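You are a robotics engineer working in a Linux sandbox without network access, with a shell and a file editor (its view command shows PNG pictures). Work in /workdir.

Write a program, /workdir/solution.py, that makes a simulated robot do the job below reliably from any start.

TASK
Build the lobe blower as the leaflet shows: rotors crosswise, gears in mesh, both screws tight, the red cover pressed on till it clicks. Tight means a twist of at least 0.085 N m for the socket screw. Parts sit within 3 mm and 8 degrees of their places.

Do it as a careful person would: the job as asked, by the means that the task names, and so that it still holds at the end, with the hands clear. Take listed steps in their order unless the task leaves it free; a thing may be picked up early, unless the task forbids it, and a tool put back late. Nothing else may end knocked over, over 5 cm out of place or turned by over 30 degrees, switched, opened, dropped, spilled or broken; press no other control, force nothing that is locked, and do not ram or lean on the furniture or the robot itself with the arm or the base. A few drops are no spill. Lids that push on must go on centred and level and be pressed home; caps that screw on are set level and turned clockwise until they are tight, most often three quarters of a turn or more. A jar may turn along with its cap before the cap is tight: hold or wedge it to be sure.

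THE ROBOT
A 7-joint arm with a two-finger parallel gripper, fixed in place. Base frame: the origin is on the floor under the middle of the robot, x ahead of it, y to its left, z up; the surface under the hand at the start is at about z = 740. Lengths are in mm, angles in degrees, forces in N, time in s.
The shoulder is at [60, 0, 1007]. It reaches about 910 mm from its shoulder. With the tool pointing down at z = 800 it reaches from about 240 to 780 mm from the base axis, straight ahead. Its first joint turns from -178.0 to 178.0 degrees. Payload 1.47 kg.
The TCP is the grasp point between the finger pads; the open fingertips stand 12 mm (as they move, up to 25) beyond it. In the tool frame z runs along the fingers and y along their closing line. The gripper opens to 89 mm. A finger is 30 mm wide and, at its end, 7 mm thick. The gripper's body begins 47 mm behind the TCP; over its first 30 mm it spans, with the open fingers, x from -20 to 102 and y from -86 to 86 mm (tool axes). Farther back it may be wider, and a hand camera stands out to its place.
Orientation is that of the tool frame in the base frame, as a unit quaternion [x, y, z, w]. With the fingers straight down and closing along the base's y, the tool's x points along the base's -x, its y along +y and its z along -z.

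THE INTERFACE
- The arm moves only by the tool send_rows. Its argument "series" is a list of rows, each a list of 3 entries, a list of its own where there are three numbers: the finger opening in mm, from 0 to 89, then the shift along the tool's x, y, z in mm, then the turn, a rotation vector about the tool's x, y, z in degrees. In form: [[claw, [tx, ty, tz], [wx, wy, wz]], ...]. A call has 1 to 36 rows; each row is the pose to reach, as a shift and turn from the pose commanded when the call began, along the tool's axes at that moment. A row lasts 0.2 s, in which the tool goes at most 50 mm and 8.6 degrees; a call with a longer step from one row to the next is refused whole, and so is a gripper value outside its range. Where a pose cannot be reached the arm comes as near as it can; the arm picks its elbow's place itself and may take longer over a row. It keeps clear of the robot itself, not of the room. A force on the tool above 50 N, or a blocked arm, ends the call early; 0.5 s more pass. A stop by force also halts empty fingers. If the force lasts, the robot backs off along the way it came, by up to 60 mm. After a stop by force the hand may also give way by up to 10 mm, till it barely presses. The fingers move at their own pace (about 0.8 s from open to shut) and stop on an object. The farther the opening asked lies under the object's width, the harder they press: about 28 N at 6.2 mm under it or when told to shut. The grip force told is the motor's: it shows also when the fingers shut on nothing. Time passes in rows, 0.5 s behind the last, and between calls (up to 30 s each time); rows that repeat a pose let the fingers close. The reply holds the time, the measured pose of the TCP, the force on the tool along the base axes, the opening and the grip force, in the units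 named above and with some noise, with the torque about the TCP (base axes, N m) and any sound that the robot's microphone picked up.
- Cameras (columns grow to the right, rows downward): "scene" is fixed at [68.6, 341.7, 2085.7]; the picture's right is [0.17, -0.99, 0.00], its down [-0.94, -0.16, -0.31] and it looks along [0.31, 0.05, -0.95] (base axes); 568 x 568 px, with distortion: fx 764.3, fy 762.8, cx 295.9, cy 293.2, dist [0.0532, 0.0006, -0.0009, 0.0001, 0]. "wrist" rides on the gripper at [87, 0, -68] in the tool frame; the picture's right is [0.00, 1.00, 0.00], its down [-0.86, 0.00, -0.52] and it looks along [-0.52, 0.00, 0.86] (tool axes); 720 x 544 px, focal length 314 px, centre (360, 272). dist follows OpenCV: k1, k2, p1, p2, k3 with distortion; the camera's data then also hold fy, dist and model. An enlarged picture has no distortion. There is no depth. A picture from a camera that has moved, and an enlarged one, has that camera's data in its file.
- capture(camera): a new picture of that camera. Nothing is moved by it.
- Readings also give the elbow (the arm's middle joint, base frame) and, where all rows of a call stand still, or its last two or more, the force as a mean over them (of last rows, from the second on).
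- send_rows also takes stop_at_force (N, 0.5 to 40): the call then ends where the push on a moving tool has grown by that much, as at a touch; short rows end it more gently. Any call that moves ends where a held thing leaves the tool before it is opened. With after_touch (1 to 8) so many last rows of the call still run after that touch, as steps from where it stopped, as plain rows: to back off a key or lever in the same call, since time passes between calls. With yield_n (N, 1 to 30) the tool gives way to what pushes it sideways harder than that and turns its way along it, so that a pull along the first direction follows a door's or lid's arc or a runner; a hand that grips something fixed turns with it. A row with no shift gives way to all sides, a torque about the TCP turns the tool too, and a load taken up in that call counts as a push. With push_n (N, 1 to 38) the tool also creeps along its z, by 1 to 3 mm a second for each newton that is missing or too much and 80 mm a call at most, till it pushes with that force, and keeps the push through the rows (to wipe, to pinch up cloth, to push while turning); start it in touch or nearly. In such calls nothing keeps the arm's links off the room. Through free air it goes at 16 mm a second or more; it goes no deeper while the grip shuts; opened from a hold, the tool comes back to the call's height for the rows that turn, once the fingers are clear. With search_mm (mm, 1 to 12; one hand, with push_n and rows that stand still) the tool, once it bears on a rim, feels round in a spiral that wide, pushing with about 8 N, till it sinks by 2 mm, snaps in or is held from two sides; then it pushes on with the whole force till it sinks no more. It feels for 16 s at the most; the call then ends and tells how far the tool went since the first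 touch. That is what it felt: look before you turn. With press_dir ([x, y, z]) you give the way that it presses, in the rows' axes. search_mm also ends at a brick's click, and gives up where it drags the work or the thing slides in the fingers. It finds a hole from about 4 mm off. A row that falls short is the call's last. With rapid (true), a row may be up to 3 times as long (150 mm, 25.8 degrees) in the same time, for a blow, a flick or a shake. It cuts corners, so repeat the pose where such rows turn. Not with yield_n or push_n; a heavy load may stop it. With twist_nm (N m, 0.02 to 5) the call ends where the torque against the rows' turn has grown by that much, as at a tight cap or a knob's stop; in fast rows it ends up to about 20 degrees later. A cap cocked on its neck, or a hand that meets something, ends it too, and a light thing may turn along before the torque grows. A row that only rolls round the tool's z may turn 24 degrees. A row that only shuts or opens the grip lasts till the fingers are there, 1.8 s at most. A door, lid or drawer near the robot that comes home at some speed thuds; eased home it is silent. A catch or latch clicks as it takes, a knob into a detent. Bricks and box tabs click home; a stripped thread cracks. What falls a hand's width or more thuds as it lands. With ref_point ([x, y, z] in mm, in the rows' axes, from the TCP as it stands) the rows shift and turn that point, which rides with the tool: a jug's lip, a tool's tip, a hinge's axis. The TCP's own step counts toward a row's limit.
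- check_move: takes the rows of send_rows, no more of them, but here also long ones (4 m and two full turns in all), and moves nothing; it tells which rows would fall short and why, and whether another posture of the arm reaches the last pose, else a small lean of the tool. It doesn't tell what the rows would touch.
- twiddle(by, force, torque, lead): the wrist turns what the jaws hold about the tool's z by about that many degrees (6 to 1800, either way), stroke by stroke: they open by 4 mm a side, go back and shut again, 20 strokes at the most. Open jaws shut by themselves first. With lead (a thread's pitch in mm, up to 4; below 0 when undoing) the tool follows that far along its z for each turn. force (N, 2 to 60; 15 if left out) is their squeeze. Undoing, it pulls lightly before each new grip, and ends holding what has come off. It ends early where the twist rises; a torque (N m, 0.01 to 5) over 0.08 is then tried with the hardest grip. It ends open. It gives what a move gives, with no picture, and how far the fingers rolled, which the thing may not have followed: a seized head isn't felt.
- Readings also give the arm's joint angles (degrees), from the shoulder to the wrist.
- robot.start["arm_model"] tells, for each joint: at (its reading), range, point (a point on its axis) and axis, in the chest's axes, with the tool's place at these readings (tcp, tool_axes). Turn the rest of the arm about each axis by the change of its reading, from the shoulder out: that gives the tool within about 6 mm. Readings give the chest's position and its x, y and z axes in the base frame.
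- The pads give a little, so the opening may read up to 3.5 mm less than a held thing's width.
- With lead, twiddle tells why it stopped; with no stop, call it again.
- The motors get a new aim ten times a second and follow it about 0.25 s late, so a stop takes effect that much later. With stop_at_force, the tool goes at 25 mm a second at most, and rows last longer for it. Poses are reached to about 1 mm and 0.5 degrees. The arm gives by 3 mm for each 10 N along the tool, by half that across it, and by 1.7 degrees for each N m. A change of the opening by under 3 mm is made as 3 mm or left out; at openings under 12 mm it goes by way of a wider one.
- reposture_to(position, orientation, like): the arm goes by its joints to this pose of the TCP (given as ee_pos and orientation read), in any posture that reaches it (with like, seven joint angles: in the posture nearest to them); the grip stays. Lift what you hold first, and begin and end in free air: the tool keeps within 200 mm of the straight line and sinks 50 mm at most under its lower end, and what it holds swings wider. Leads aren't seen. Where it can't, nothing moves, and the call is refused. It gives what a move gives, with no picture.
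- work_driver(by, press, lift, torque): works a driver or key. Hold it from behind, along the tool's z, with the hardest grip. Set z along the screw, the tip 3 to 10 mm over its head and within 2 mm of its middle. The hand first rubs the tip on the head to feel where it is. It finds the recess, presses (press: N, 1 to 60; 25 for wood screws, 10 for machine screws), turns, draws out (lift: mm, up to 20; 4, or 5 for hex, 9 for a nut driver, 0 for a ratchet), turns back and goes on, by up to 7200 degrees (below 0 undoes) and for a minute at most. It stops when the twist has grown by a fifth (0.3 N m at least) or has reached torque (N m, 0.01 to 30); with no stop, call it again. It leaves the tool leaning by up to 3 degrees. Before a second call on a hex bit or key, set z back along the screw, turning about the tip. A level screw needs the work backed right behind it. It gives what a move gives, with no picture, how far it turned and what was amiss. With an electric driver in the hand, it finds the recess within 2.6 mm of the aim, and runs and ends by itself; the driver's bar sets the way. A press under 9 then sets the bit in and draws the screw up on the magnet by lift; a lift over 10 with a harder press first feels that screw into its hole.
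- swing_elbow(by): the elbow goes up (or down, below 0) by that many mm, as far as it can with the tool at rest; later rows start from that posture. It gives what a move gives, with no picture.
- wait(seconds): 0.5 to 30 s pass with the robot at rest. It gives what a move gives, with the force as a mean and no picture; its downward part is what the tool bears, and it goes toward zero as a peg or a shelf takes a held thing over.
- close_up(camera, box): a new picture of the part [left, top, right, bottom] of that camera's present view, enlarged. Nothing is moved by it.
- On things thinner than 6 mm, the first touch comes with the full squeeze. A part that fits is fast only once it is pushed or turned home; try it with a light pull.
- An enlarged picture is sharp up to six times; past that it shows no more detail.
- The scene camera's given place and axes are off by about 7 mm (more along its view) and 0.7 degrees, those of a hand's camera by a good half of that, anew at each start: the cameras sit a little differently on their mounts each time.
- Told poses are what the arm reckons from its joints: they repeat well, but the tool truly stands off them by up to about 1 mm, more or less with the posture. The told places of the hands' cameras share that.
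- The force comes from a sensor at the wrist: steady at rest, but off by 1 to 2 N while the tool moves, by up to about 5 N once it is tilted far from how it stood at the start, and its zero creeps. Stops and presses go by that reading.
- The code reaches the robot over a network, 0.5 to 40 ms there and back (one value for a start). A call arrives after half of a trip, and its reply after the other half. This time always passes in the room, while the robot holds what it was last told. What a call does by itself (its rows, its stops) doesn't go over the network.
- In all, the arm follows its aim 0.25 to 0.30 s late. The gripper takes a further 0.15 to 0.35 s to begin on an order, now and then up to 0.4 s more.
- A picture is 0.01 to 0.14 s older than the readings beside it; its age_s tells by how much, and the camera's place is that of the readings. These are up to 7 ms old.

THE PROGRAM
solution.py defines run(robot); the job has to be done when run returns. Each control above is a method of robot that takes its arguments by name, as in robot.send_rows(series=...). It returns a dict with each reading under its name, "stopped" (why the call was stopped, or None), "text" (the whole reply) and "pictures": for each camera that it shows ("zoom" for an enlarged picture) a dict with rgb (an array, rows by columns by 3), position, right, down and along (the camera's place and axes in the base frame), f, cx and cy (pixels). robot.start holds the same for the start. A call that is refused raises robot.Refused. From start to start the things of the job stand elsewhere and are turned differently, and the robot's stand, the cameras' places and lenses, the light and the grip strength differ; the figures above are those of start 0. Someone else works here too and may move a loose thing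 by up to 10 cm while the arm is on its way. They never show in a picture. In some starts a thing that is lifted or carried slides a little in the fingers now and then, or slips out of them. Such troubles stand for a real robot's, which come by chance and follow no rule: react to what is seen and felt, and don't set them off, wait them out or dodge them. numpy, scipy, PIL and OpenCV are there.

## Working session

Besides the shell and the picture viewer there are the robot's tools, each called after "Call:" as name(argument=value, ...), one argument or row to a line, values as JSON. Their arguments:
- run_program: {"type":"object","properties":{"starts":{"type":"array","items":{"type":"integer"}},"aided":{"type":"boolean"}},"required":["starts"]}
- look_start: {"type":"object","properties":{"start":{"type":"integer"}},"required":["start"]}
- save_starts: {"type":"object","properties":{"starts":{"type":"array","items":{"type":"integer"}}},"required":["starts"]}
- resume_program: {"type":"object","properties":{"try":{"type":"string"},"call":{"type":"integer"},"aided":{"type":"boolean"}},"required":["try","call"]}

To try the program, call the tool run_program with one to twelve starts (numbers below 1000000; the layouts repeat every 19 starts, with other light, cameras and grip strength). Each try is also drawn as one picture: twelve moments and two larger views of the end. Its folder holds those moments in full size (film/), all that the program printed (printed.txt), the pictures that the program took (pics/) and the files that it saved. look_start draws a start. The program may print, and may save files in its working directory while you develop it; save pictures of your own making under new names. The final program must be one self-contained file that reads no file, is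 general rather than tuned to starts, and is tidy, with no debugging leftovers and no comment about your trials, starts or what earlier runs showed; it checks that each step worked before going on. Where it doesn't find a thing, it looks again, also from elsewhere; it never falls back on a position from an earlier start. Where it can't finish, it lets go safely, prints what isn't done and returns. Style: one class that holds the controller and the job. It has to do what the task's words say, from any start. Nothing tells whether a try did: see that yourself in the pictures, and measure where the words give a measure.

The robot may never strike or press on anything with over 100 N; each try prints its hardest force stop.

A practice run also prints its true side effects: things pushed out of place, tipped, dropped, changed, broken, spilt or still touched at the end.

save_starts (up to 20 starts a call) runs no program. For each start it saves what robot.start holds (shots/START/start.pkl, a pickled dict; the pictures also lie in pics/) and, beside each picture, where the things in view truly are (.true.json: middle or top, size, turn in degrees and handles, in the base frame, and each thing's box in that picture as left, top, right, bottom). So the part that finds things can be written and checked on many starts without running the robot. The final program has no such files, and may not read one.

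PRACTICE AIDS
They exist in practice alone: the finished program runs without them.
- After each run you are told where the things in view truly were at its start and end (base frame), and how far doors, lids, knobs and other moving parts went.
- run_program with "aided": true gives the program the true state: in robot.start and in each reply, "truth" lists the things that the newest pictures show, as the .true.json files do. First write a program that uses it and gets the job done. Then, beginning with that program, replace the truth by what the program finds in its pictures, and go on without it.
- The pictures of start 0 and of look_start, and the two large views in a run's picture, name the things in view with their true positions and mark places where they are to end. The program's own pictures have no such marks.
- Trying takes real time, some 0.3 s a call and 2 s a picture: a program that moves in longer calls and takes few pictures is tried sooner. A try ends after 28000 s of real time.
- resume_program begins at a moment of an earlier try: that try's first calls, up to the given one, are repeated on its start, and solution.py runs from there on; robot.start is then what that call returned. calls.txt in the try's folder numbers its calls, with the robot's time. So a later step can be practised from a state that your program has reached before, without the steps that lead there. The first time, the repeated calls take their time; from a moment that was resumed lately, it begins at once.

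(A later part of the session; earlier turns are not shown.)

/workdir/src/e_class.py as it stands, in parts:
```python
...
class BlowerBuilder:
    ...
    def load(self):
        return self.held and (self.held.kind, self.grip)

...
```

```bash
cd /workdir && cat src/e_class.py
```

```text
# ---------------------------------------------------------------------------------- the job


class BlowerBuilder:
    """Drives the robot and builds the blower. A step that doesn't work raises RuntimeError."""

    def __init__(self, robot):
        self.robot = robot
        self.eye = EYE
        self.eye_offsets = []
        self.table = 740.0
        self.things = []
        self.base = None
        self.overview = []
        self.held = self.grip = self.width = None
        self.opening = 89.0
        self.clicked = False
        self.read(robot.start)
        self.aim = self.tool

    # ---------------------------------------------------------------------------- moving

    def read(self, reply):
        self.reply = reply
        self.tool = frame(reply["ee_pos"], Rotation.from_quat(reply["orientation"]).as_rotvec(degrees=True))
        self.wrench = np.r_[reply["wrist_force"], 1000 * np.array(reply["wrist_torque"])]
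        self.clicked |= bool(re.search(r"heard:.*(snap|click)", reply.get("text", "")))
        if self.held:
            self.held.pose = self.tool @ self.grip
            if reply["opening"] < 0.45 * self.width:
                part, self.held, self.aim = self.held, None, self.tool
                part.pose, part.lost = flat(*part.pose[:2, 3], self.table), True
                raise RuntimeError(f"the {part.kind} slipped out of the fingers")

    def send(self, poses, **options):
        """Runs through tool poses, one a row; tells whether the robot stopped before their end."""
        for first in range(0, len(poses), 36):
            part = poses[first:first + 36]
            steps = [inv(self.aim) @ pose for pose in part]
            rows = [[float(self.opening), step[:3, 3].tolist(), turn_of(step).tolist()] for step in steps]
            self.read(self.robot.send_rows(series=rows, **options))
            self.aim = self.tool if self.reply["stopped"] else part[-1]
            if self.reply["stopped"]:
                return True
        return False

    def straight(self, goal, step=30.0, **options):
        distance, angle = apart(self.aim, goal)
        count = int(max(distance / step, angle / 8)) + 1
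        return self.send([between(self.aim, goal, k / count) for k in range(1, count + 1)] + [goal], **options)

    def rest(self):
        """Stands still for a moment and tells the load on the tool."""
        self.send([self.aim] * 2)
        return self.wrench

    def working_point(self):
        """The foot of what is held, or else the fingertips, in tool axes."""
        return self.grip[:3, 3] if self.held else fingertip(self.opening) * UP

    def worth_correcting(self, error):
        """An error of the tool's pose, with a tilt too small for the joints put as a shift of the working point."""
        if norm(error[3:]) > np.radians(0.7):
            return error
        return np.r_[error[:3] + np.cross(error[3:], self.tool[:3, :3] @ self.working_point()), 0, 0, 0]

    def settle(self, goal, tolerance=0.4):
        """Corrects what is left between the told pose and the goal."""
        for _ in range(5):
            error = self.worth_correcting(offset_of(self.tool, goal))
            if norm(error[:2]) < tolerance and abs(error[2]) < 2 * tolerance and not error[3:].any():
                break
            self.aim = with_offset(goal, 0.8 * error)
            self.straight(goal)

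    def press(self, goal, force, tare, step=2.0):
        """Pushes straight down to goal, or till the push reaches force; tells how far short it stopped.

        The arm gives sideways and tips under load, so each step aims off by what it is about to give."""
        give, stuck = compliance(goal), 0.0
        push = np.r_[UP, np.cross(goal[:3, :3] @ self.working_point(), UP)]
        slack = self.worth_correcting(offset_of(self.tool, self.aim) - give @ (self.wrench - tare))
        for _ in range(70):
            borne, height = self.wrench - tare, self.tool[2, 3]
            if height - goal[2, 3] < 0.3 or borne[2] > force or norm(borne[:3]) > 46:
                break
            slack += 0.6 * self.worth_correcting(offset_of(self.tool, self.aim) - give @ borne - slack)
            slack[2] = height - self.aim[2, 3] - (give @ push)[2] * borne[2]
            stride = step * (1 + 0.6 * (stuck > 0.8)) if stuck > 0.3 else min(step, height - goal[2, 3] + 0.2)
            target = shifted(goal, (height - (1 - stuck) * stride - goal[2, 3]) * UP)
            wanted = min(borne[2] + stuck * stride / give[2, 2], force + 1.5) * push
            command = with_offset(target, -give @ wanted - slack)
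            if self.send([between(self.aim, command, 0.5), command, command]):
                break
            stuck = np.clip(1 - (height - self.tool[2, 3]) / stride, 0, 1)
        return self.tool[2, 3] - goal[2, 3]

    def ease(self, tare):
        """Takes the load off the tool where it stands."""
        self.straight(with_offset(self.aim, compliance(self.tool) @ (self.wrench - tare) * 0.5), 8)
        self.straight(self.tool, 8)

    def set_opening(self, opening):
        self.opening = float(np.clip(opening, 0, 89))
        self.rest()

    def rise(self):
        """Goes straight up till the hand and its load are clear of the parts."""
        goal = self.above(self.tool, self.load())
        self.aim = self.tool
        self.straight(between(self.tool, goal, min(1, 25 / max(apart(self.tool, goal)[0], 1))), 6)
        self.straight(goal, 20)

    def repose(self, goal):
        """Goes to a pose by the joints, and so into the posture that the plans count on."""
        self.read(self.robot.reposture_to(position=goal[:3, 3].tolist(), like=posture(goal).joints.tolist(),
                                          orientation=Rotation.from_matrix(goal[:3, :3]).as_quat().tolist()))
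        self.aim = goal

    def travel(self, goal):
        """Goes to a pose in free air, round all that is known."""
        route = self.route(self.tool, goal, self.load())
        if route is None:
            raise RuntimeError("there is no free way")
        if self.send(route) or apart(self.tool, goal)[0] > 15:
            raise RuntimeError("the arm was stopped on its way")
        if abs(self.reply["joint angles"][2]) > 10:
            self.read(self.robot.swing_elbow(by=80))
        self.settle(goal, 1.5)

    # -------------------------------------------------------------------------- planning

    def load(self):
        return self.held and (self.held.kind, self.grip)

    def others(self, *without):
        """The things on the bench whose places are known."""
        return [thing for thing in self.things if not thing.lost and not any(thing is t for t in (self.held, *without))]

    def cloud(self, *without):
        """Points on all that stands on the bench."""
        return np.vstack([np.zeros((1, 3))] + [moved(t.pose, MODELS[t.kind].points) for t in self.others(*without)])

    def lowest(self, tool, opening, load=None):
        """Height over the bench of the lowest point of the hand and its load."""
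        points = moved(tool, corners(hand(round(opening))).reshape(-1, 3))
        if load:
            points = np.vstack([points, moved(tool @ load[1], MODELS[load[0]].points)])
        return points[:, 2].min() - self.table

    def above(self, tool, load=None):
        """The pose straight above, from which the hand and its load can travel."""
        tops = [t.pose[2, 3] + MODELS[t.kind].height + 8 - self.table for t in self.others()
                if t.kind != "leaflet" and norm(t.pose[:2, 3] - tool[:2, 3]) < 70]
        return shifted(tool, max(max([CRUISE] + tops) - self.lowest(tool, 20, load), 0) * UP)

    def room(self, tool, opening, cloud, load=None):
        """Least distance of the arm, the hand and its load from the cloud; negative out of reach."""
        arm = posture(tool)
        if arm is None:
            return -99.0
        least, local = 30.0, moved(inv(tool), cloud)
        near = local[(abs(local - (20, 0, -135)) < (120, 120, 195)).all(1)]
        if len(near):
            least = min(least, gap(near, hand(round(opening))).min())
        if load:
            local, shape = moved(inv(load[1]), local), MODELS[load[0]]
            near = local[norm(local, axis=1) < shape.size + 30]
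            if len(near):
                least = min(least, gap(near, shape.solids).min())
        tall = cloud[cloud[:, 2] > min(arm.wrist[2], arm.elbow[2]) - 110]
        if len(tall):
            link = np.linspace(arm.elbow, arm.wrist, 10)
            least = min(least, norm(tall[:, None] - link, axis=2).min() - 80)
        return least

    def berth(self, kind, pose, grip, opening, cloud):
        """The hand's room when it holds a part at a pose, and on the way straight up from there."""
        tool = pose @ inv(grip)
        top = self.above(tool, (kind, grip))
        if not posture(tool) or not posture(top) or self.lowest(tool, opening - 8) < 0.8:
            return -99.0
        least = self.room(tool, opening, cloud)
        if least < 0:
            return least
        return min(least, *(self.room(between(tool, top, share), opening, cloud) for share in (0.2, 0.5, 1)))

    def best_seat(self, kind, seat, grip, width, cloud, sweep=0):
        """Of the turns in which a part suits its seat, the handiest one and its worth; negative if none will do.

        With sweep the hand also needs room to turn clockwise that far."""
        best = (-1.0, seat)
        for turn in range(0, 360, 15 if sweep else MODELS[kind].period or 15):
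            poses = [seat @ flat(yaw=turn - part) for part in np.unique(np.linspace(0, sweep, 4))]
            arms = [posture(pose @ inv(grip)) for pose in poses]
            if not all(arms) or np.ptp([arm.joints[6] for arm in arms]) > 180:
                continue
            strain = max(abs(arm.joints[6]) / 150 + abs(arm.joints[4]) / 40 + 20 / arm.joints[5] for arm in arms)
            if 9 - strain > best[0]:
                room = min(self.berth(kind, pose, grip, width + 6, cloud) for pose in poses)
                if room > 0.4:
                    best = max(best, (min(room, 4) + 5 - strain, poses[0]), key=lambda choice: choice[0])
        return best

    def route(self, start, goal, load=None):
        """Rows that lead from start to goal: straight on if that is free, else higher up and nearer in."""
        cloud, opening = self.cloud(), self.width if load else max(self.opening, self.reply["opening"])
        first, last = polar(start), polar(goal)
        ends = [self.room(pose, opening, cloud, load) for pose in (start, goal)]
        needed = min(14, min(ends) - 1) if min(ends) > -90 else 5
        floor = min(self.lowest(start, opening, load), self.lowest(goal, opening, load), CRUISE) - 8
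        for radius, rise in sorted(product((900, 620, 540, 460, 380), (0, 30, 70, 120, 200)),
                                   key=lambda way: way[1] + 0.3 * (900 - way[0])):
            for keep in (1, 0):
                stations = [first, last]
                for index, end in ((1, first), (-1, last)):
                    if rise or radius < 900:
                        over = end * (1, 1, 1, 1, keep, keep)
                        over[1:3] = min(end[1], radius), max(first[2], last[2]) + rise
                        stations.insert(index, over)
                rows = self.rows_through(stations)
                checks = [between(a, b, share) for a, b in zip(rows, rows[1:]) for share in (0.5, 1)]
                if all(map(posture, checks[3:])) and all(
                        self.lowest(pose, opening, load) > floor and self.room(pose, opening, cloud, load) > needed
                        for pose in checks[3::5] + checks[3:]):
                    return rows[1:]
        return None

    @staticmethod
    def rows_through(stations):
        rows = [from_polar(*stations[0])]
        for start, end in zip(stations, stations[1:]):
            fine = [from_polar(*values) for values in np.linspace(start, end, 9)]
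            count = int(8 * max(max(d / 40, a / 8) for d, a in map(apart, fine, fine[1:]))) + 1
            rows += [from_polar(*values) for values in np.linspace(start, end, count + 1)[1:]] + fine[-1:]
        return rows

    def choose_grasp(self, part, seats, sweep=0):
        """The grasp and opening with which to take a part, and whether it can go to its seats in that grasp."""
        cloud = self.cloud(part)
        near = cloud[norm(cloud[:, :2] - part.pose[:2, 3], axis=1) < 350]
        for fitting in (True, False):
            options = []
            for index, grasp in enumerate(GRASPS[part.kind]):
                tool = part.pose @ inv(grasp.grip)
                if (grasp.fits or not fitting) and posture(tool):
                    cost = (grasp.lean / 2.5 + abs(polar(tool)[3] - polar(self.tool)[3]) / 150
                            + abs(posture(tool).joints[6]) / 150 + 4 * part.failed.count(index))
                    options.append((cost, index, grasp))
            best = (np.inf,)
            for cost, index, grasp in sorted(options, key=lambda option: option[0]):
                if cost > best[0] - 2:
                    break
                for opening in (min(grasp.width + 16, 89), grasp.width + 8):
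                    room = self.berth(part.kind, part.pose, grasp.grip, opening, near)
                    if room > 6:
                        break
                cost += 2 * (10 - min(room, 10)) + (opening < grasp.width + 9)
                if room < 1.5 or cost > best[0] - 2:
                    continue
                if fitting:
                    worth = min(self.best_seat(part.kind, seat, grasp.grip, grasp.width, cloud, sweep)[0]
                                for seat in seats)
                else:
                    worth = 7 if self.parking(part, grasp.grip, grasp.width) else -1
                if worth > 0 and cost + 9 - worth < best[0]:
                    best = (cost + 9 - worth, index, opening)
            if len(best) > 1:
                return (*best[1:], fitting)
        raise RuntimeError(f"there is no way to take the {part.kind}")

    def parking(self, part, grip, width):
        """The step that stands a part in its rack, or on a free stretch of the bench within easy reach."""
        cloud, shape = self.cloud(part), MODELS[part.kind]
        if part.kind in RACKS:
            spots, gates = [part.home], (MODELS[RACKS[part.kind]].height,)
        else:
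            places = np.array([from_polar(azimuth, radius, self.table, 0)[:3, 3]
                               for azimuth in range(-90, 91, 4) for radius in range(340, 641, 25)])
            radius = norm(shape.points[:, :2], axis=1).max()
            around = np.array([places + (radius + 30) * heading(angle) for angle in range(0, 360, 30)])
            on_bench = np.sort(likeness(self.overview, self.eye, "bench", around), axis=0)[2] > 0.4
            space = cKDTree(cloud[:, :2]).query(places[:, :2])[0] - radius
            order = np.argsort(norm(places - part.pose[:3, 3], axis=1) / 15 - np.minimum(space, 60))
            spots, gates = [flat(*places[k]) for k in order if on_bench[k] and space[k] > 15][:12], ()
        for spot in spots:
            turns = BOTH_WAYS if part.kind == "key" else range(0, 360, 30)
            worth, pose = max((self.best_seat(part.kind, spot @ flat(yaw=turn), grip, width, cloud)
                               for turn in turns if turn < max(shape.period, 1)), key=lambda choice: choice[0])
            if worth > 0:
                return SimpleNamespace(pose=pose, gates=gates)
        return None
```

```bash
cd /workdir && cat src/f_look.py
```

```text
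    # --------------------------------------------------------------------------- looking

    def picture(self, points=None, *without):
        """A wrist picture, enlarged to take in these points if any are given."""
        if points is None:
            picture = self.robot.capture(camera="wrist")["pictures"]["wrist"]
        else:
            pixels = project(LENS, self.tool @ self.eye, points)
            low, high = np.clip(pixels.min(0), 0, LENS.size), np.clip(pixels.max(0), 0, LENS.size)
            half = LENS.size * np.clip(((high - low) / LENS.size).max(), 1 / 6, 1) / 2
            middle = np.clip((low + high) / 2, half, LENS.size - half)
            box = np.r_[middle - half, middle + half].round().astype(int).tolist()
            picture = self.robot.close_up(camera="wrist", box=box)["pictures"]["zoom"]
        axes = Rotation.from_matrix(np.c_[picture["right"], picture["down"], picture["along"]])
        told = frame(picture["position"], axes.as_rotvec(degrees=True)) @ inv(EYE)
        self.eye_offsets.append(self.tool[:3, 3] - told[:3, 3])
        tool = shifted(told, np.median(self.eye_offsets, axis=0))
        return make_view(picture, tool, self.blockers(tool, *without))

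    def blockers(self, tool, *without):
        """The posed solids that can stand between the camera and a thing."""
        found = [(tool, hand(round(min(self.reply["opening"] + 1, 89)))[:10])]
        if self.held and not any(self.held is thing for thing in without):
            return found + [(tool @ self.grip, MODELS[self.held.kind].solids)] + self.blockers(tool, self.held, *without)[1:]
        return found + [(thing.pose, MODELS[thing.kind].solids) for thing in self.others(*without)]

    def close_up(self, thing, margin=8.0):
        box = moved(thing.pose, corners(MODELS[thing.kind].solids).reshape(-1, 3))
        return self.picture(np.vstack([box + margin * heading(angle) for angle in range(0, 360, 45)]), thing)

    def free(self, poses):
        """Those of the tool poses that are well clear of everything and that the arm can get to."""
        cloud = self.cloud()
        return (pose for pose in poses if self.room(pose, self.width if self.held else self.opening, cloud, self.load()) > 10
                and self.route(self.tool, pose, self.load()) is not None)

    def vantages(self, point, height=150, spins=range(-135, 136, 45)):
        """Free tool poses from which the camera sees a point, the nearest first."""
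        azimuth, radius = polar(flat(*point))[:2]
        poses = [from_polar(azimuth, np.clip(radius, 300, 650) - inward, self.table + height, spin) @ flat(-25)
                 for inward in (0, 70, 140) for spin in sorted(spins, key=lambda spin: abs(spin - polar(self.tool)[3]))]
        return self.free(poses)

    def scan(self, spin=90):
        """Pictures of the whole bench from high up, taken round the robot both ways till the bench ends."""
        views, first = [], np.clip(polar(self.tool)[0], -75, 75)
        for way in (-1, 1):
            for azimuth in np.arange(first + 25 * (way > 0), 101 * way, 25 * way):
                self.travel(from_polar(azimuth, 500, self.table + 340, spin))
                views.append(self.picture())
                ray = [[from_polar(azimuth + 10 * way, radius, self.table, 0)[:3, 3] for radius in range(250, 850, 20)]]
                if likeness(views[-1:], self.eye, "bench", np.array(ray)).mean() < 0.05:
                    break
        return views

    def sightings(self, views, kind, area=BENCH, rest=None, count=4):
        """What may be things of a kind in the pictures, other than those that are known, best first."""
        others = self.others()
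        if kind in RACKS and rest is None:
            racks = [thing for thing in others if thing.kind == RACKS[kind]]
            others = [thing for thing in others if thing.kind == kind]
            if kind != "key":
                return [pin for rack in racks for pin in pins(views, self.eye, kind, rack)
                        if all(apart(pin.pose, other.pose)[0] > 15 for other in others)][:count]
        return [thing for thing in candidates(views, self.eye, kind, self.table, area, others, rest, count)
                if thing.merit > 0.04]

    def take_stock(self, kinds):
        """Notes where the things of these kinds stand; those that don't show count as lost."""
        for kind in kinds:
            self.things = [thing for thing in self.things if thing.kind != kind]
            found = self.sightings(self.overview, kind, count=STOCK[kind] + 3)
            for index in range(STOCK[kind]):
                pose = found[index].pose if index < len(found) else flat(*self.tool[:2, 3], self.table)
                self.things.append(SimpleNamespace(kind=kind, pose=pose, home=pose, lost=index >= len(found),
                                                   seat=None, failed=[]))

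    def survey(self):
        """Finds all things on the bench."""
        self.straight(shifted(self.tool, max(self.table + 360 - self.tool[2, 3], 0) * UP))
        self.repose(from_polar(np.clip(polar(self.tool)[0], -75, 75), 500, self.table + 340, 90))
        for spin in (90, -90):
            self.overview += self.scan(spin)
            self.take_stock(["leaflet", "base", "key"])
            if not any(thing.lost for thing in self.things):
                break
        self.base = next(thing for thing in self.things if thing.kind == "base")
        self.attempt(self.calibrate)
        self.take_stock([kind for kind in STOCK if kind != "base"])

    def calibrate(self):
        """Finds how the camera truly sits on the hand from views of the base with the hand turned and leaned."""
        self.find(self.base, 190)
        middle, views = moved(self.base.pose, (0, 0, 25)), []
        azimuth = polar(self.base.pose)[0]
        for spin, lean, height, back in ((-150, 0, 130, 0), (-75, 0, 130, 0), (0, 0, 130, 0), (75, 0, 130, 0),
                                         (150, 0, 130, 0), (90, 0, 200, 90), (90, -25, 135, 40), (90, 20, 135, -40),
                                         (-90, 0, 120, 70), (-90, 20, 135, -40)):
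            poses = [flat(*middle + (height + rise) * UP - inward * heading(azimuth) - back * heading(azimuth + spin),
                          azimuth + spin) @ FINGERS_DOWN @ frame(turn=(0, lean, 0))
                     for inward, rise in product((0, 40, 80, 120), (0, 30))]
            for pose in islice(self.free(poses), 1):
                self.travel(pose)
                views.append(self.close_up(self.base, 14))
        eye, pose, error = fit_eye(views, self.eye, self.base.pose)
        if len(views) < 5 or error > 0.25:
            raise RuntimeError("the camera couldn't be calibrated")
        self.eye, self.table = eye, pose[2, 3]
        self.base.pose = flat(*pose[:3, 3], yaw_of(pose) + 90 * (1 - out_side(views, eye, pose)))

    def spot(self, thing, reach=8.0):
        """Measures a thing from where the hand is; tells whether it is there."""
        view, kind, shape = self.close_up(thing, reach + 5), thing.kind, MODELS[thing.kind]
        upright = tilt_of(thing.pose) < 20
        turn = np.clip(300 / shape.size, 1.5, 4) * (shape.period > 0 or not upright)
        pose, lean = thing.pose, 1.5 if kind in RACKS or not upright else 0.02
        for share in (1, 0.3):
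            turns = np.arange(0, 180, 3) if kind == "gear" else np.unique(np.arange(-3, 4) * turn * share)
            pose = align([view], self.eye, kind, pose, reach * share, turns, reach * share / 7)[1]
        spread = (2, 2, 0.2 if self.eye is not EYE else 4, lean, lean, turn + 0.01)
        pose, agree = fit([view], self.eye, kind, pose, spread, (1.5, 0.7), inv(pose) @ flat(*pose[:3, 3]))
        if agree < 0.55:
            return False
        thing.pose, thing.lost = pose, False
        for part in self.things:
            if thing is self.base and part.seat is not None:
                part.pose = pose @ part.seat
        return True

    def inspect(self, thing, height=150, looks=2):
        """Goes to look at a thing, from more than one side if need be; tells whether it is there."""
        self.set_opening(70)
        for spins in islice(((-90, -45, 0, 45, 90), (-135, 135), (0,)), looks):
            for pose in islice(self.vantages(thing.pose[:3, 3], height, spins), 1):
                self.travel(pose)
                if self.spot(thing, 12):
                    return True
        return False

    def find(self, thing, height=150):
        """Makes sure where a thing is: looks at its place, then round that place, then all over the bench."""
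        if not thing.lost and self.inspect(thing, height):
            return
        self.set_opening(89)
        thing.lost, place, views = True, thing.pose[:3, 3].copy(), []
        for spin in (-100, 0, 100):
            for pose in islice(self.vantages(place, 250, (spin, spin + 30, spin - 30)), 1):
                self.travel(pose)
                views.append(self.picture())
        if views and self.recognise(thing, views, [(centre - 200, centre + 200) for centre in place[:2]], height):
            return
        for spin in (90, -90):
            self.set_opening(89)
            if self.recognise(thing, self.scan(spin), BENCH, height):
                return
        raise RuntimeError(f"the {thing.kind} is nowhere to be seen")

    def recognise(self, thing, views, area, height):
        """Takes a close look at what may be a lost thing in the pictures; tells whether it was found."""
        place = thing.pose
        for rest in [None] + LYING.get(thing.kind, []):
            for sighting in self.sightings(views, thing.kind, area, rest)[:2]:
                thing.pose = sighting.pose
                if thing is self.base and abs(wrap(yaw_of(thing.pose) - yaw_of(place))) > 90:
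                    thing.pose = thing.pose @ flat(yaw=180)
                if self.inspect(thing, height, 1):
                    return True
        thing.pose = place
        return False

    def measure_grip(self):
        """Finds how the held part sits in the fingers now; tells whether it could be made out."""
        part, view = self.held, self.close_up(self.held, 14)
        pivot = inv(self.grip) @ flat(z=fingertip(self.width) - 6)
        pose, agree = fit([view], self.eye, part.kind, view.tool @ self.grip, (0.7, 0.3, 0.05, 0.3, 0.7, 1), (1.5, 0.7), pivot)
        if agree < 0.75:
            slips = np.array([view.tool[:3, :3] @ (x, 0, z) for x, z in product(np.arange(-8, 8.1), np.arange(-8, 16.1))])
            best = (-1.0,)
            for turn in range(-30, 31, 3):
                turned = view.tool @ self.grip @ pivot @ frame(turn=(0, turn, 0)) @ inv(pivot)
                scores = match(view, self.eye, part.kind, turned, slips, 0.8)[0] - 0.002 * norm(slips, axis=1)
                best = max(best, (scores.max(), shifted(turned, slips[scores.argmax()])), key=lambda found: found[0])
            slipped, better = fit([view], self.eye, part.kind, best[1], (2, 0.3, 2, 0.3, 3, 3), pivot=pivot)
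            if better > agree + 0.08:
                pose, agree = slipped, better
        if agree > 0.45:
            self.grip = inv(view.tool) @ pose
        return agree > 0.45
```

```bash
cd /workdir && cat dev/xlib.py dev/dbg.py dev/x4.py dev/x5.py dev/x6.py dev/x7.py dev/off.py dev/s0.py
```

```text
def grip_of(z_low,width,phi=0):
    return inv(flat(0,0,z_low+fingertip(width),phi)@FINGERS_DOWN)
class X(Dev):
    def plan(s,t,z_low,width,seat,phis,turns):
        cloud=s.cloud([t]); best=None
        for phi in phis:
            g=grip_of(z_low,width,phi); pick=t.pose@inv(g); r1=min(s.room(shifted(pick,h*UP),min(89,width+16),cloud) for h in(0,40,105))
            for k in turns:
                place=s.base.pose@seat@flat(yaw=k)@inv(g); r2=s.room(shifted(place,10*UP),width+6,cloud)
                c=min(r1,6)+min(r2,6)-abs(polar(pick)[3])/200-abs(polar(place)[3])/200
                if best is None or c>best[0]: best=(c,g,seat@flat(yaw=k),r1,r2)
        print(t.kind,'plan',best[3:]); return best[1:3]
    def take(s,t,z_low,width,seat,phis,turns,squeeze=99):
        g,seat=s.plan(t,z_low,width,seat,phis,turns)
        s.opening=min(89,width+16); s.travel(shifted(t.pose@inv(g),(CRUISE-z_low)*UP)); v=s.close_up(t)
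        if t.kind in('dowel','screw'): P,q=fit([v],s.eye,t.kind,t.pose,(3,3,.5,.3,.3,.01))
        else: P,q=fit([v],s.eye,t.kind,t.pose,(3,3,.3,.02,.02,3 if MODELS[t.kind].period else .01))
        print(' seen',xyz(P)-xyz(t.pose),q); t.pose=flat(*P[:3,3],yaw_of(P)); pick=t.pose@inv(g)
        s.straight(shifted(pick,(MODELS[t.kind].height-z_low+6)*UP)); s.settle(s.aim); s.straight(pick,8)
        s.set_opening(max(0,width-squeeze)); s.say(' grip'); s.held=t; s.grip=inv(s.tool)@t.pose; s.grip[1,3]=0
        s.straight(shifted(s.aim,30*UP),8); s.straight(shifted(s.aim,(CRUISE-30)*UP)); s.say(' lifted'); s.inhand()
        return seat
    def inhand(s):
        v=s.close_up(s.held); P,q=fit([v],s.eye,s.held.kind,v.tool@s.grip,(1,1,1,.5,.5,1),pivot=inv(s.grip)@flat(0,0,15))
        G=inv(v.tool)@P; print(' inhand',G[:3,3]-s.grip[:3,3],turn_of(G@inv(s.grip)),round(q,2)); return G
    def over(s,seat,z):
        hover=s.base.pose@seat@inv(s.grip); hover=shifted(hover,(max(CRUISE,z+10)-seat[2,3])*UP); s.travel(hover)
        if s.held.kind in('casing','head plate','cover'): s.travel(hover@flat(-30,110*np.sign((inv(hover)@np.r_[SHOULDER,1])[1])))
        v=s.close_up(s.base); P,q=fit([v],s.eye,'base',s.base.pose,(3,3,.3,.02,.02,2)); print(' base',xyz(P)-xyz(s.base.pose),round(q,2)); s.base.pose=flat(*P[:3,3],yaw_of(P))
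        s.travel(hover); s.inhand()
    def at(s,seat,z,dx=0,dy=0): return s.base.pose@shifted(seat,(dx,dy,z-seat[2,3]))@inv(s.grip)
    def down(s,seat,z,force=5,step=2,dx=0,dy=0,tag=' down'):
        r=s.straight(s.at(seat,z,dx,dy),step,stop_at_force=force); s.say(tag,s.grip); return r
    def drop(s,width,seat,up=60):
        s.set_opening(width+8); s.held.pose=s.base.pose@seat; s.held=None; s.straight(shifted(s.aim,up*UP),20)
    def note(s,goal,tare):
        e=offset_of(s.tool,goal); w=s.wrench-tare; s.curve.append('%.1f:%.0f(%.1f,%.1f,%.1f)'%(e[2],w[2],norm(e[:2]),np.degrees(norm(e[3:])),norm(w[:2]))+('!'+re.sub(r'\s+',' ',s.reply['text'])[-60:] if re.search('sound|click|heard|micro',s.reply['text']) else ''))
    def push(s,goal,force,tare=None,ref=None,step=2):
        s.curve=[]; s.tare=s.wrench.copy() if tare is None else tare; z=s.press(goal,force,s.tare,step); print('  ',*s.curve); s.say(' pressed',s.grip if s.held else flat(0,0,fingertip(s.reply['opening']))); return z
    def insert(s,seat,entry,to,force):
        s.straight(s.at(seat,entry+3)); s.settle(s.aim); s.send([s.aim]*2); s.say(' pre',s.grip); z=s.push(s.at(seat,to),force); s.ease(s.tare); s.say(' eased',s.grip); return z
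    def tips(s,top,to,force,opening=0):
        P=s.aim.copy(); P[2,3]=s.table+top+3+fingertip(opening); s.straight(shifted(P,10*UP)); s.set_opening(opening); s.straight(P); s.settle(P); s.send([s.aim]*2)
        s.push(shifted(P,(to-top-3)*UP),force); s.ease(s.tare); s.say(' eased',flat(0,0,fingertip(opening))); s.straight(shifted(s.aim,(s.table+CRUISE+35-s.aim[2,3])*UP))
    def mark(s,n): s.dump(f'state{n}.pkl'); print('STATE',n,'t',s.reply['t'])


# ---- development only
import pickle, time, re
np.set_printoptions(precision=2,suppress=True,linewidth=200)
NAMES={'blower base plate':'base','rotor casing':'casing','head plate':'head plate','sealed bearing':'bearing','dowel pin':'dowel','lobe rotor':'rotor','timing gear':'gear','socket screw':'screw','gear cover':'cover','hex key':'key'}
def xyz(T): return np.r_[T[:3,3],yaw_of(T),tilt_of(T)]
def mk(kind,pose): return SimpleNamespace(kind=kind,pose=pose,seat=None)
class Dev(BlowerBuilder):
    def say(s,tag,ref=None):
        r=s.reply; txt=re.split(r'(?m)^t: ',r['text'])[0].strip().replace('\n',' ')[:260]; snd=[l for l in r['text'].split('\n') if re.search('sound|click|heard|micro',l)]
        T=s.tool if ref is None else inv(s.base.pose)@s.tool@ref
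        print(tag,'t',r['t'],xyz(T),'F',r['wrist_force'],'M',r['wrist_torque'],'op',r['opening'],r['gripper_force'],'|',r['stopped'] or '',txt if txt!=r['stopped'] else '',*snd)
    def from_truth(s,L):
        s.things=[mk(NAMES[t['name']],flat(t['centre'][0],t['centre'][1],t['foot_top_z'][0],t['yaw'])) for t in L if t['name'] in NAMES and t['name']!='hex key']
        s.base=s.of('base')[0]
        d=s.of('dowel'); c=s.of('screw'); mid=lambda x:(x[0].pose[:3,3]+x[1].pose[:3,3])/2*[1,1,0]+[0,0,740]; y=yaw_of(d[0].pose)
        R=flat(*mid(c),y)@flat(35)
        s.things+=[mk('dowel rack',flat(*mid(d),y)@flat(-70)),mk('screw rack',R),mk('key',R@flat(50,0,5,90))]
    def of(s,k): return [t for t in s.things if t.kind==k]
    def dump(s,fn='state.pkl'):
        pickle.dump({k:v for k,v in s.__dict__.items() if k not in('robot','reply')},open(fn,'wb'))
    def restore(s,fn):
        s.__dict__.update(pickle.load(open(fn,'rb'))); s.read(s.robot.start)
    def truth(s,kinds):
        L=s.robot.capture(camera='wrist').get('truth',[])
        for t in L:
            if NAMES.get(t['name']) in kinds:
                p=moved(inv(s.base.pose),t['centre'])
                if norm(p[:2])<110: print('   truth',t['name'],p,wrap(t['yaw']-yaw_of(s.base.pose)),t['tilt'],np.array(t['foot_top_z'])-740)
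def run(robot):
    s=X(robot); s.restore('/workdir/runs/015_start5/state11.pkl'); x,y=SCREW_HOLES[0]
    s.grip=s.inhand(); seat=flat(x,y,78,40); sc=mk('screw',s.base.pose@flat(x,y,17))
    s.travel(s.at(seat,110)); s.straight(s.at(seat,84)); s.settle(s.aim)
    for dx,dy in((0,0),(.6,0),(-.6,0),(0,.8),(0,-.8),(1.4,0),(-1.2,0),(0,1.5),(0,-1.3),(2,0)):
        seat=flat(x+dx,y+dy,78,40); s.straight(s.at(seat,81)); s.settle(s.aim,.3); s.send([s.aim]*2); s.curve=[]; tare=s.wrench.copy(); p0=(inv(s.base.pose)@s.tool@s.grip)[:2,3]-(x,y)
        z=s.press(s.at(seat,72),4,tare,1.5); out=['%.1f'%(z+72)]
        for j in range(8):
            C=s.tool@s.grip; C=flat(*C[:3,3]); s.send([C@flat(yaw=-5)@inv(C)@s.aim]+[C@flat(yaw=-10)@inv(C)@s.aim]*3); T=inv(s.base.pose)@s.tool@s.grip
            out.append('%.1f/%.0f/%.2f'%(T[2,3],s.wrench[2]-tare[2],s.wrench[5]/1000))
            if s.wrench[5]>120: break
        print((dx,dy),p0,*out,T[:2,3]-(x,y)); C=s.tool@s.grip; C=flat(*C[:3,3]); s.straight(C@flat(yaw=4)@inv(C)@s.aim); s.straight(shifted(s.aim,12*UP),4)
    s.truth(['screw','key'])
def run(robot):
    s=X(robot); s.restore('/workdir/runs/015_start5/state11.pkl')
    key=s.held; home=[t for t in s.things if t.kind=='screw rack'][0].pose@flat(50,0,5,90)
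    s.grip=s.inhand()
    cands=[home@flat(yaw=k)@inv(s.grip) for k in(0,180)]; P=min(cands,key=lambda p:abs(polar(p)[3]))
    s.travel(shifted(P,105*UP)); s.straight(shifted(P,31*UP)); s.settle(s.aim); s.send([s.aim]*2)
    s.push(shifted(P,-3*UP),6); s.ease(s.tare); s.set_opening(26); key.pose=home; s.held=None; s.straight(shifted(s.aim,60*UP),20)
    L=s.robot.capture(camera='wrist').get('truth',[]); print([t for t in L if 'key' in t['name']], xyz(home)); s.mark(12)
    free=[t for t in s.of('bearing') if norm((inv(s.base.pose)@t.pose)[:2,3])>90]
    for b,(x,y) in zip(free,AXES):
        seat=s.take(b,7,22,flat(x,y,71),range(0,360,30),(0,90,180,270)); s.over(seat,106)
        s.insert(seat,104,96,10); s.down(seat,89,step=3); z=s.insert(seat,85,65,30); s.drop(22,seat,40); s.truth(['bearing','rotor'])
    s.mark(13)
def run(robot):
    s=X(robot); s.restore('/workdir/runs/018_start5/state13.pkl')
    for (x,y),top in zip(AXES[::-1],(95,92)):
        P=s.base.pose@flat(x,y,0,0)@FINGERS_DOWN; P[2,3]=s.table+145; s.straight(P); s.set_opening(13)
        P[2,3]=s.table+top+3+fingertip(13); s.straight(P,8); s.settle(P); s.send([s.aim]*2)
        s.push(shifted(P,(80-top-3)*UP),35); s.ease(s.tare); s.say(' eased',flat(0,0,fingertip(13))); s.straight(shifted(s.aim,40*UP)); s.truth(['bearing','rotor'])
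    s.set_opening(50)
    for a in(0,90):
        P=s.base.pose@flat(0,0,150,a)@FINGERS_DOWN@flat(-50); s.travel(P); s.picture(moved(s.base.pose,[(x,y,z) for x in(-35,35) for y in(-20,20) for z in(80,104)]))
    s.mark(14)
def run(robot):
    s=X(robot); s.restore('/workdir/runs/019_start5/state14.pkl')
    for b,(x,y),a in zip(s.of('gear'),AXES,(0,90)):
        seat=s.take(b,10,20,flat(x,y,87,a),range(0,360,90),(0,180)); s.over(seat,106)
        z=s.insert(seat,104,84,12); s.drop(20,seat,40); s.truth(['gear','rotor'])
    s.mark(15)
    b=s.of('cover')[0]
    seat=s.take(b,20,46,flat(0,0,72),(0,180),(0,180)); s.over(seat,106)
    s.insert(seat,104,96,8); s.down(seat,85,step=3); z=s.insert(seat,80,66,17); s.drop(46,seat,50); s.truth(['cover']); s.mark(16)
    s.tips(66+z+38+2,104,40); s.truth(['cover','gear']); s.mark(17)
"""offline helpers"""
import sys,glob,json,time,pickle,os
for _f in ('a_geom','b_models','c_vision','d_search'):
    if os.path.exists(f'/workdir/src/{_f}.py'): exec(compile(open(f'/workdir/src/{_f}.py').read(),_f,'exec'))
np.set_printoptions(precision=2,suppress=True,linewidth=200)
NAMES={'blower base plate':'base','rotor casing':'casing','head plate':'head plate','sealed bearing':'bearing','dowel pin':'dowel','lobe rotor':'rotor','timing gear':'gear','socket screw':'screw','gear cover':'cover'}
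def truth_things(L):
    return [(NAMES[t['name']],flat(t['centre'][0],t['centre'][1],t['foot_top_z'][0],t['yaw'])) for t in L if t['name'] in NAMES]
def pic_tool(d,off=0):
    C=np.eye(4); u,_,vt=np.linalg.svd(np.array([d['right'],d['down'],d['along']]).T); C[:3,:3]=u@vt; C[:3,3]=np.array(d['position'])-off
    return C@inv(EYE)
def load(f,off=0,opening=89):
    d=json.load(open(f[:-4]+'.json')); d['rgb']=cv2.imread(f)[...,::-1]; T=pic_tool(d,off)
    return make_view(d,T,[(T,hand(opening)[:10])])
def rgb_of(v): return np.clip(np.exp(v.log)-20,0,255).astype(np.uint8)
def draw(v,eye,kind,pose,im=None,crop=0,reach=.7):
    im=rgb_of(v).copy() if im is None else im; t=trace(v,eye,kind,pose,reach)
    if t:
        uv=project(v,inv(pose)@v.tool@eye,t.points); ok=(abs(misses(t,eye,pose))<.4)&(t.weights>.4)
        for p,o in zip(uv,ok): cv2.circle(im,tuple(np.round(p*16).astype(int)),24,(0,255,0) if o else (255,0,255),-1,cv2.LINE_AA,4)
    if crop:
        uv=project(v,inv(pose)@v.tool@eye,corners(MODELS[kind].solids).reshape(-1,3)); c=(uv.min(0)+uv.max(0))/2; h=min(np.ptp(uv,axis=0).max()*.55+4,400)
        k=crop/(2*h); im=cv2.warpAffine(im,np.array([[k,0,crop/2-k*c[0]],[0,k,crop/2-k*c[1]]]),(crop,crop),flags=cv2.INTER_AREA)
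    return im
def sheet(ims,cols,fn='/workdir/pics/m.png'):
    h=max(i.shape[0] for i in ims);w=max(i.shape[1] for i in ims); W=np.zeros((h*((len(ims)+cols-1)//cols),w*cols,3),np.uint8)
    for j,i in enumerate(ims): W[j//cols*h:j//cols*h+i.shape[0],j%cols*w:j%cols*w+i.shape[1]]=i
    cv2.imwrite(fn,W[...,::-1])
def label(im,t): return cv2.putText(im,t,(3,13),0,.45,(255,255,0),1,cv2.LINE_AA)
def xyz(T): return np.r_[T[:3,3],yaw_of(T),tilt_of(T)]
def layout(i):
    T={}
    for f in glob.glob(f'/workdir/shots/{i}/pics/*.true.json'):
        d=json.load(open(f)); d=d if isinstance(d,list) else d['things']
        for t in d: T[(t['name'],tuple(t['centre']))]=t
    return truth_things(T.values())
exec(open('dev/off.py').read())
print({tuple(np.round(pickle.load(open(f'shots/{i}/start.pkl','rb'))['chest position'])) for i in range(19)})
def racks(T):
    d=[p for k,p in T if k=='dowel']; c=[p for k,p in T if k=='screw']; mid=lambda x:(x[0][:3,3]+x[1][:3,3])/2*[1,1,0]+[0,0,740]; y=yaw_of(d[0])
    R=flat(*mid(c),y)@flat(35)
    return [('dowel rack',flat(*mid(d),y)@flat(-70)),('screw rack',R),('key',R@flat(50,0,5,90))]
def survey(n):
    V=[load(f) for f in sorted(glob.glob(f'runs/007_start{n}/pics/*_wrist.png'))[1:]]
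    T=layout(n%19); return V,T+racks(T)
def table_colour(v):
    L=v.log[:330:4,::4].reshape(-1,3); a=L[:,0]-L[:,1]; b=L[:,1]-L[:,2]; m=(a>.03)&(a<.3)&(b>.12)&(b<.5)&(L[:,1]>4.3)
    return np.median(L[m],0),m.mean()
if __name__=='__main__':
  PT={'base':[(0,40,25),(72,0,25),(-72,0,25),(50,-40,25)],'casing':[(55,0,37),(-55,0,37),(30,24,37)],'cover':[(0,0,38),(20,0,38)],'head plate':[(50,0,10),(-50,0,10)],'rotor':[(15,0,47),(-15,0,47)],'gear':[(12,0,9),(0,12,9),(-12,0,9),(0,-7,17)],'bearing':[(8,0,15),(0,8,15),(-8,0,15),(0,-8,15)],'dowel rack':[(20,0,17),(-50,0,17)],'screw rack':[(15,0,32),(25,5,32)],'key':[(0,0,110),(20,0,110)]}
  S={}
  for n in [0]+list(range(20,31)):
    V,T=survey(n); out=[]
    for v in V:
        t,m=table_colour(v) ; out.append((m,*(t-t[1])[[0,2]],t[1]))
        if m<.05: continue
        for k,P in T:
            if k in PT:
                uv=project(v,v.tool@EYE,moved(P,PT[k]))
                if (uv>3).all() and (uv<(716,320)).all():
                    c=sample(v.log,uv[None])[0]-t; S.setdefault(k,[]).extend(np.c_[c[:,0]-c[:,1],c[:,2]-c[:,1],c[:,1]])
    o=np.array(out); o=o[o[:,0]>.05]; print(n,len(o),o.min(0),o.max(0))
  for k,c in S.items(): print(k,len(c),*np.percentile(c,[10,50,90],axis=0).T)
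```

View /workdir/start0/pics/000_scene.png

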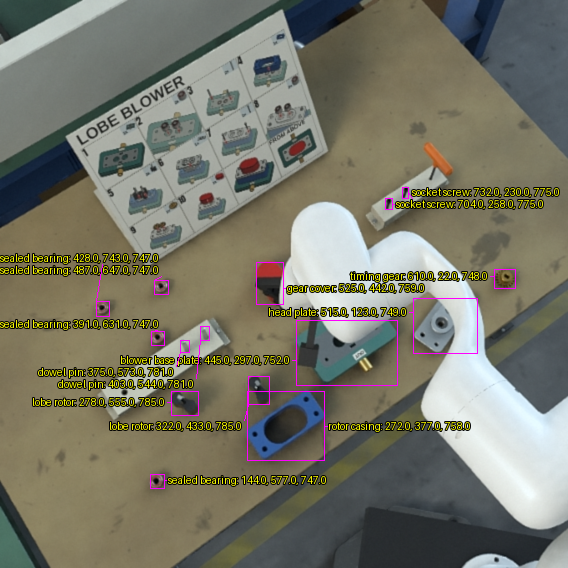

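```bash
cd /workdir && ls runs runs/020_start5 pics | head -80; nproc; python3 -c "
import json
T=json.load(open('shots/0/pics/000_scene.true.json')) if __import__('os').path.exists('shots/0/pics/000_scene.true.json') else None
print(json.dumps(T)[:5000])"; ls shots/0 shots/0/pics
```

```text
pics:
leaf.png
m.png
m1.png
m2.png
scenes_0.png
scenes_12.png
scenes_18.png
scenes_6.png

runs:
002_start5
003_start5
004_start5
005_start5
006_start5
007_start0
007_start20
007_start21
007_start22
007_start23
007_start24
007_start25
007_start26
007_start27
007_start28
007_start29
007_start30
008_start5
009_start5
010_start5
011_start5
012_start5
013_start5
014_start5
015_start5
016_start5
017_start5
018_start5
019_start5
020_start5

runs/020_start5:
calls.txt
film
film.png
pics
printed.txt
solution.py
state15.pkl
state16.pkl
state17.pkl
2
{"time_s": 0.0, "things": [{"name": "blower base plate", "centre": [445.0, 297.0, 752.0], "size": [160.0, 142.0, 25.0], "yaw": 134.0, "tilt": 0, "foot_top_z": [740.0, 765.0], "box": [296, 320, 397, 385]}, {"name": "rotor casing", "centre": [272.0, 377.0, 758.0], "size": [130.0, 58.0, 37.0], "yaw": 134.0, "tilt": 0, "foot_top_z": [740.0, 777.0], "box": [247, 391, 324, 460]}, {"name": "head plate", "centre": [515.0, 123.0, 749.0], "size": [130.0, 58.0, 18.0], "yaw": 152.0, "tilt": 0, "foot_top_z": [740.0, 758.0], "box": [413, 298, 477, 353]}, {"name": "sealed bearing", "centre": [391.0, 631.0, 747.0], "size": [22.0, 22.0, 15.0], "yaw": -65.0, "tilt": 0, "foot_top_z": [740.0, 755.0], "box": [151, 331, 164, 345]}, {"name": "sealed bearing", "centre": [144.0, 577.0, 747.0], "size": [22.0, 22.0, 15.0], "yaw": -161.0, "tilt": 0, "foot_top_z": [740.0, 755.0], "box": [150, 474, 164, 488]}, {"name": "dowel pin", "centre": [375.0, 573.0, 781.0], "size": [8.0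, 8.0, 72.0], "yaw": -45.0, "tilt": 0, "foot_top_z": [745.0, 817.0], "box": [180, 340, 189, 352]}, {"name": "lobe rotor", "centre": [278.0, 555.0, 785.0], "size": [47.0, 23.0, 91.0], "yaw": -110.0, "tilt": 0, "foot_top_z": [740.0, 831.0], "box": [171, 391, 198, 415]}, {"name": "timing gear", "centre": [610.0, 22.0, 748.0], "size": [35.0, 35.0, 17.0], "yaw": 64.0, "tilt": 0, "foot_top_z": [740.0, 757.0], "box": [494, 269, 515, 288]}, {"name": "sealed bearing", "centre": [487.0, 647.0, 747.0], "size": [22.0, 22.0, 15.0], "yaw": -121.0, "tilt": 0, "foot_top_z": [740.0, 755.0], "box": [154, 280, 168, 294]}, {"name": "sealed bearing", "centre": [428.0, 743.0, 747.0], "size": [22.0, 22.0, 15.0], "yaw": 142.0, "tilt": 0, "foot_top_z": [740.0, 755.0], "box": [96, 301, 109, 316]}, {"name": "dowel pin", "centre": [403.0, 544.0, 781.0], "size": [8.0, 8.0, 72.0], "yaw": -45.0, "tilt": 0, "foot_top_z": [745.0, 817.0], "box": [200, 326, 209, 340]}, {"name": "lobe rotor", "centre": [322.0, 433.0, 785.0], "size": [47.0, 23.0, 91.0], "yaw": -138.0, "tilt": 0, "foot_top_z": [740.0, 831.0], "box": [248, 376, 269, 404]}, {"name": "timing gear", "centre": [613.0, 285.0, 748.0], "size": [35.0, 35.0, 17.0], "yaw": 166.0, "tilt": 0, "foot_top_z": [740.0, 757.0]}, {"name": "socket screw", "centre": [704.0, 258.0, 775.0], "size": [10.0, 10.0, 61.0], "yaw": -45.0, "tilt": 0, "foot_top_z": [745.0, 806.0], "box": [385, 198, 392, 209]}, {"name": "socket screw", "centre": [732.0, 230.0, 775.0], "size": [10.0, 10.0, 61.0], "yaw": -45.0, "tilt": 0, "foot_top_z": [745.0, 806.0], "box": [402, 187, 408, 198]}, {"name": "gear cover", "centre": [525.0, 442.0, 759.0], "size": [78.0, 46.0, 38.0], "yaw": 46.0, "tilt": 0, "foot_top_z": [740.0, 778.0], "box": [256, 262, 283, 304]}]}
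shots/0:
pics
start.pkl

shots/0/pics:
000_scene.json
000_scene.png
000_scene.true.json
000_wrist.json
000_wrist.png
000_wrist.true.json
```

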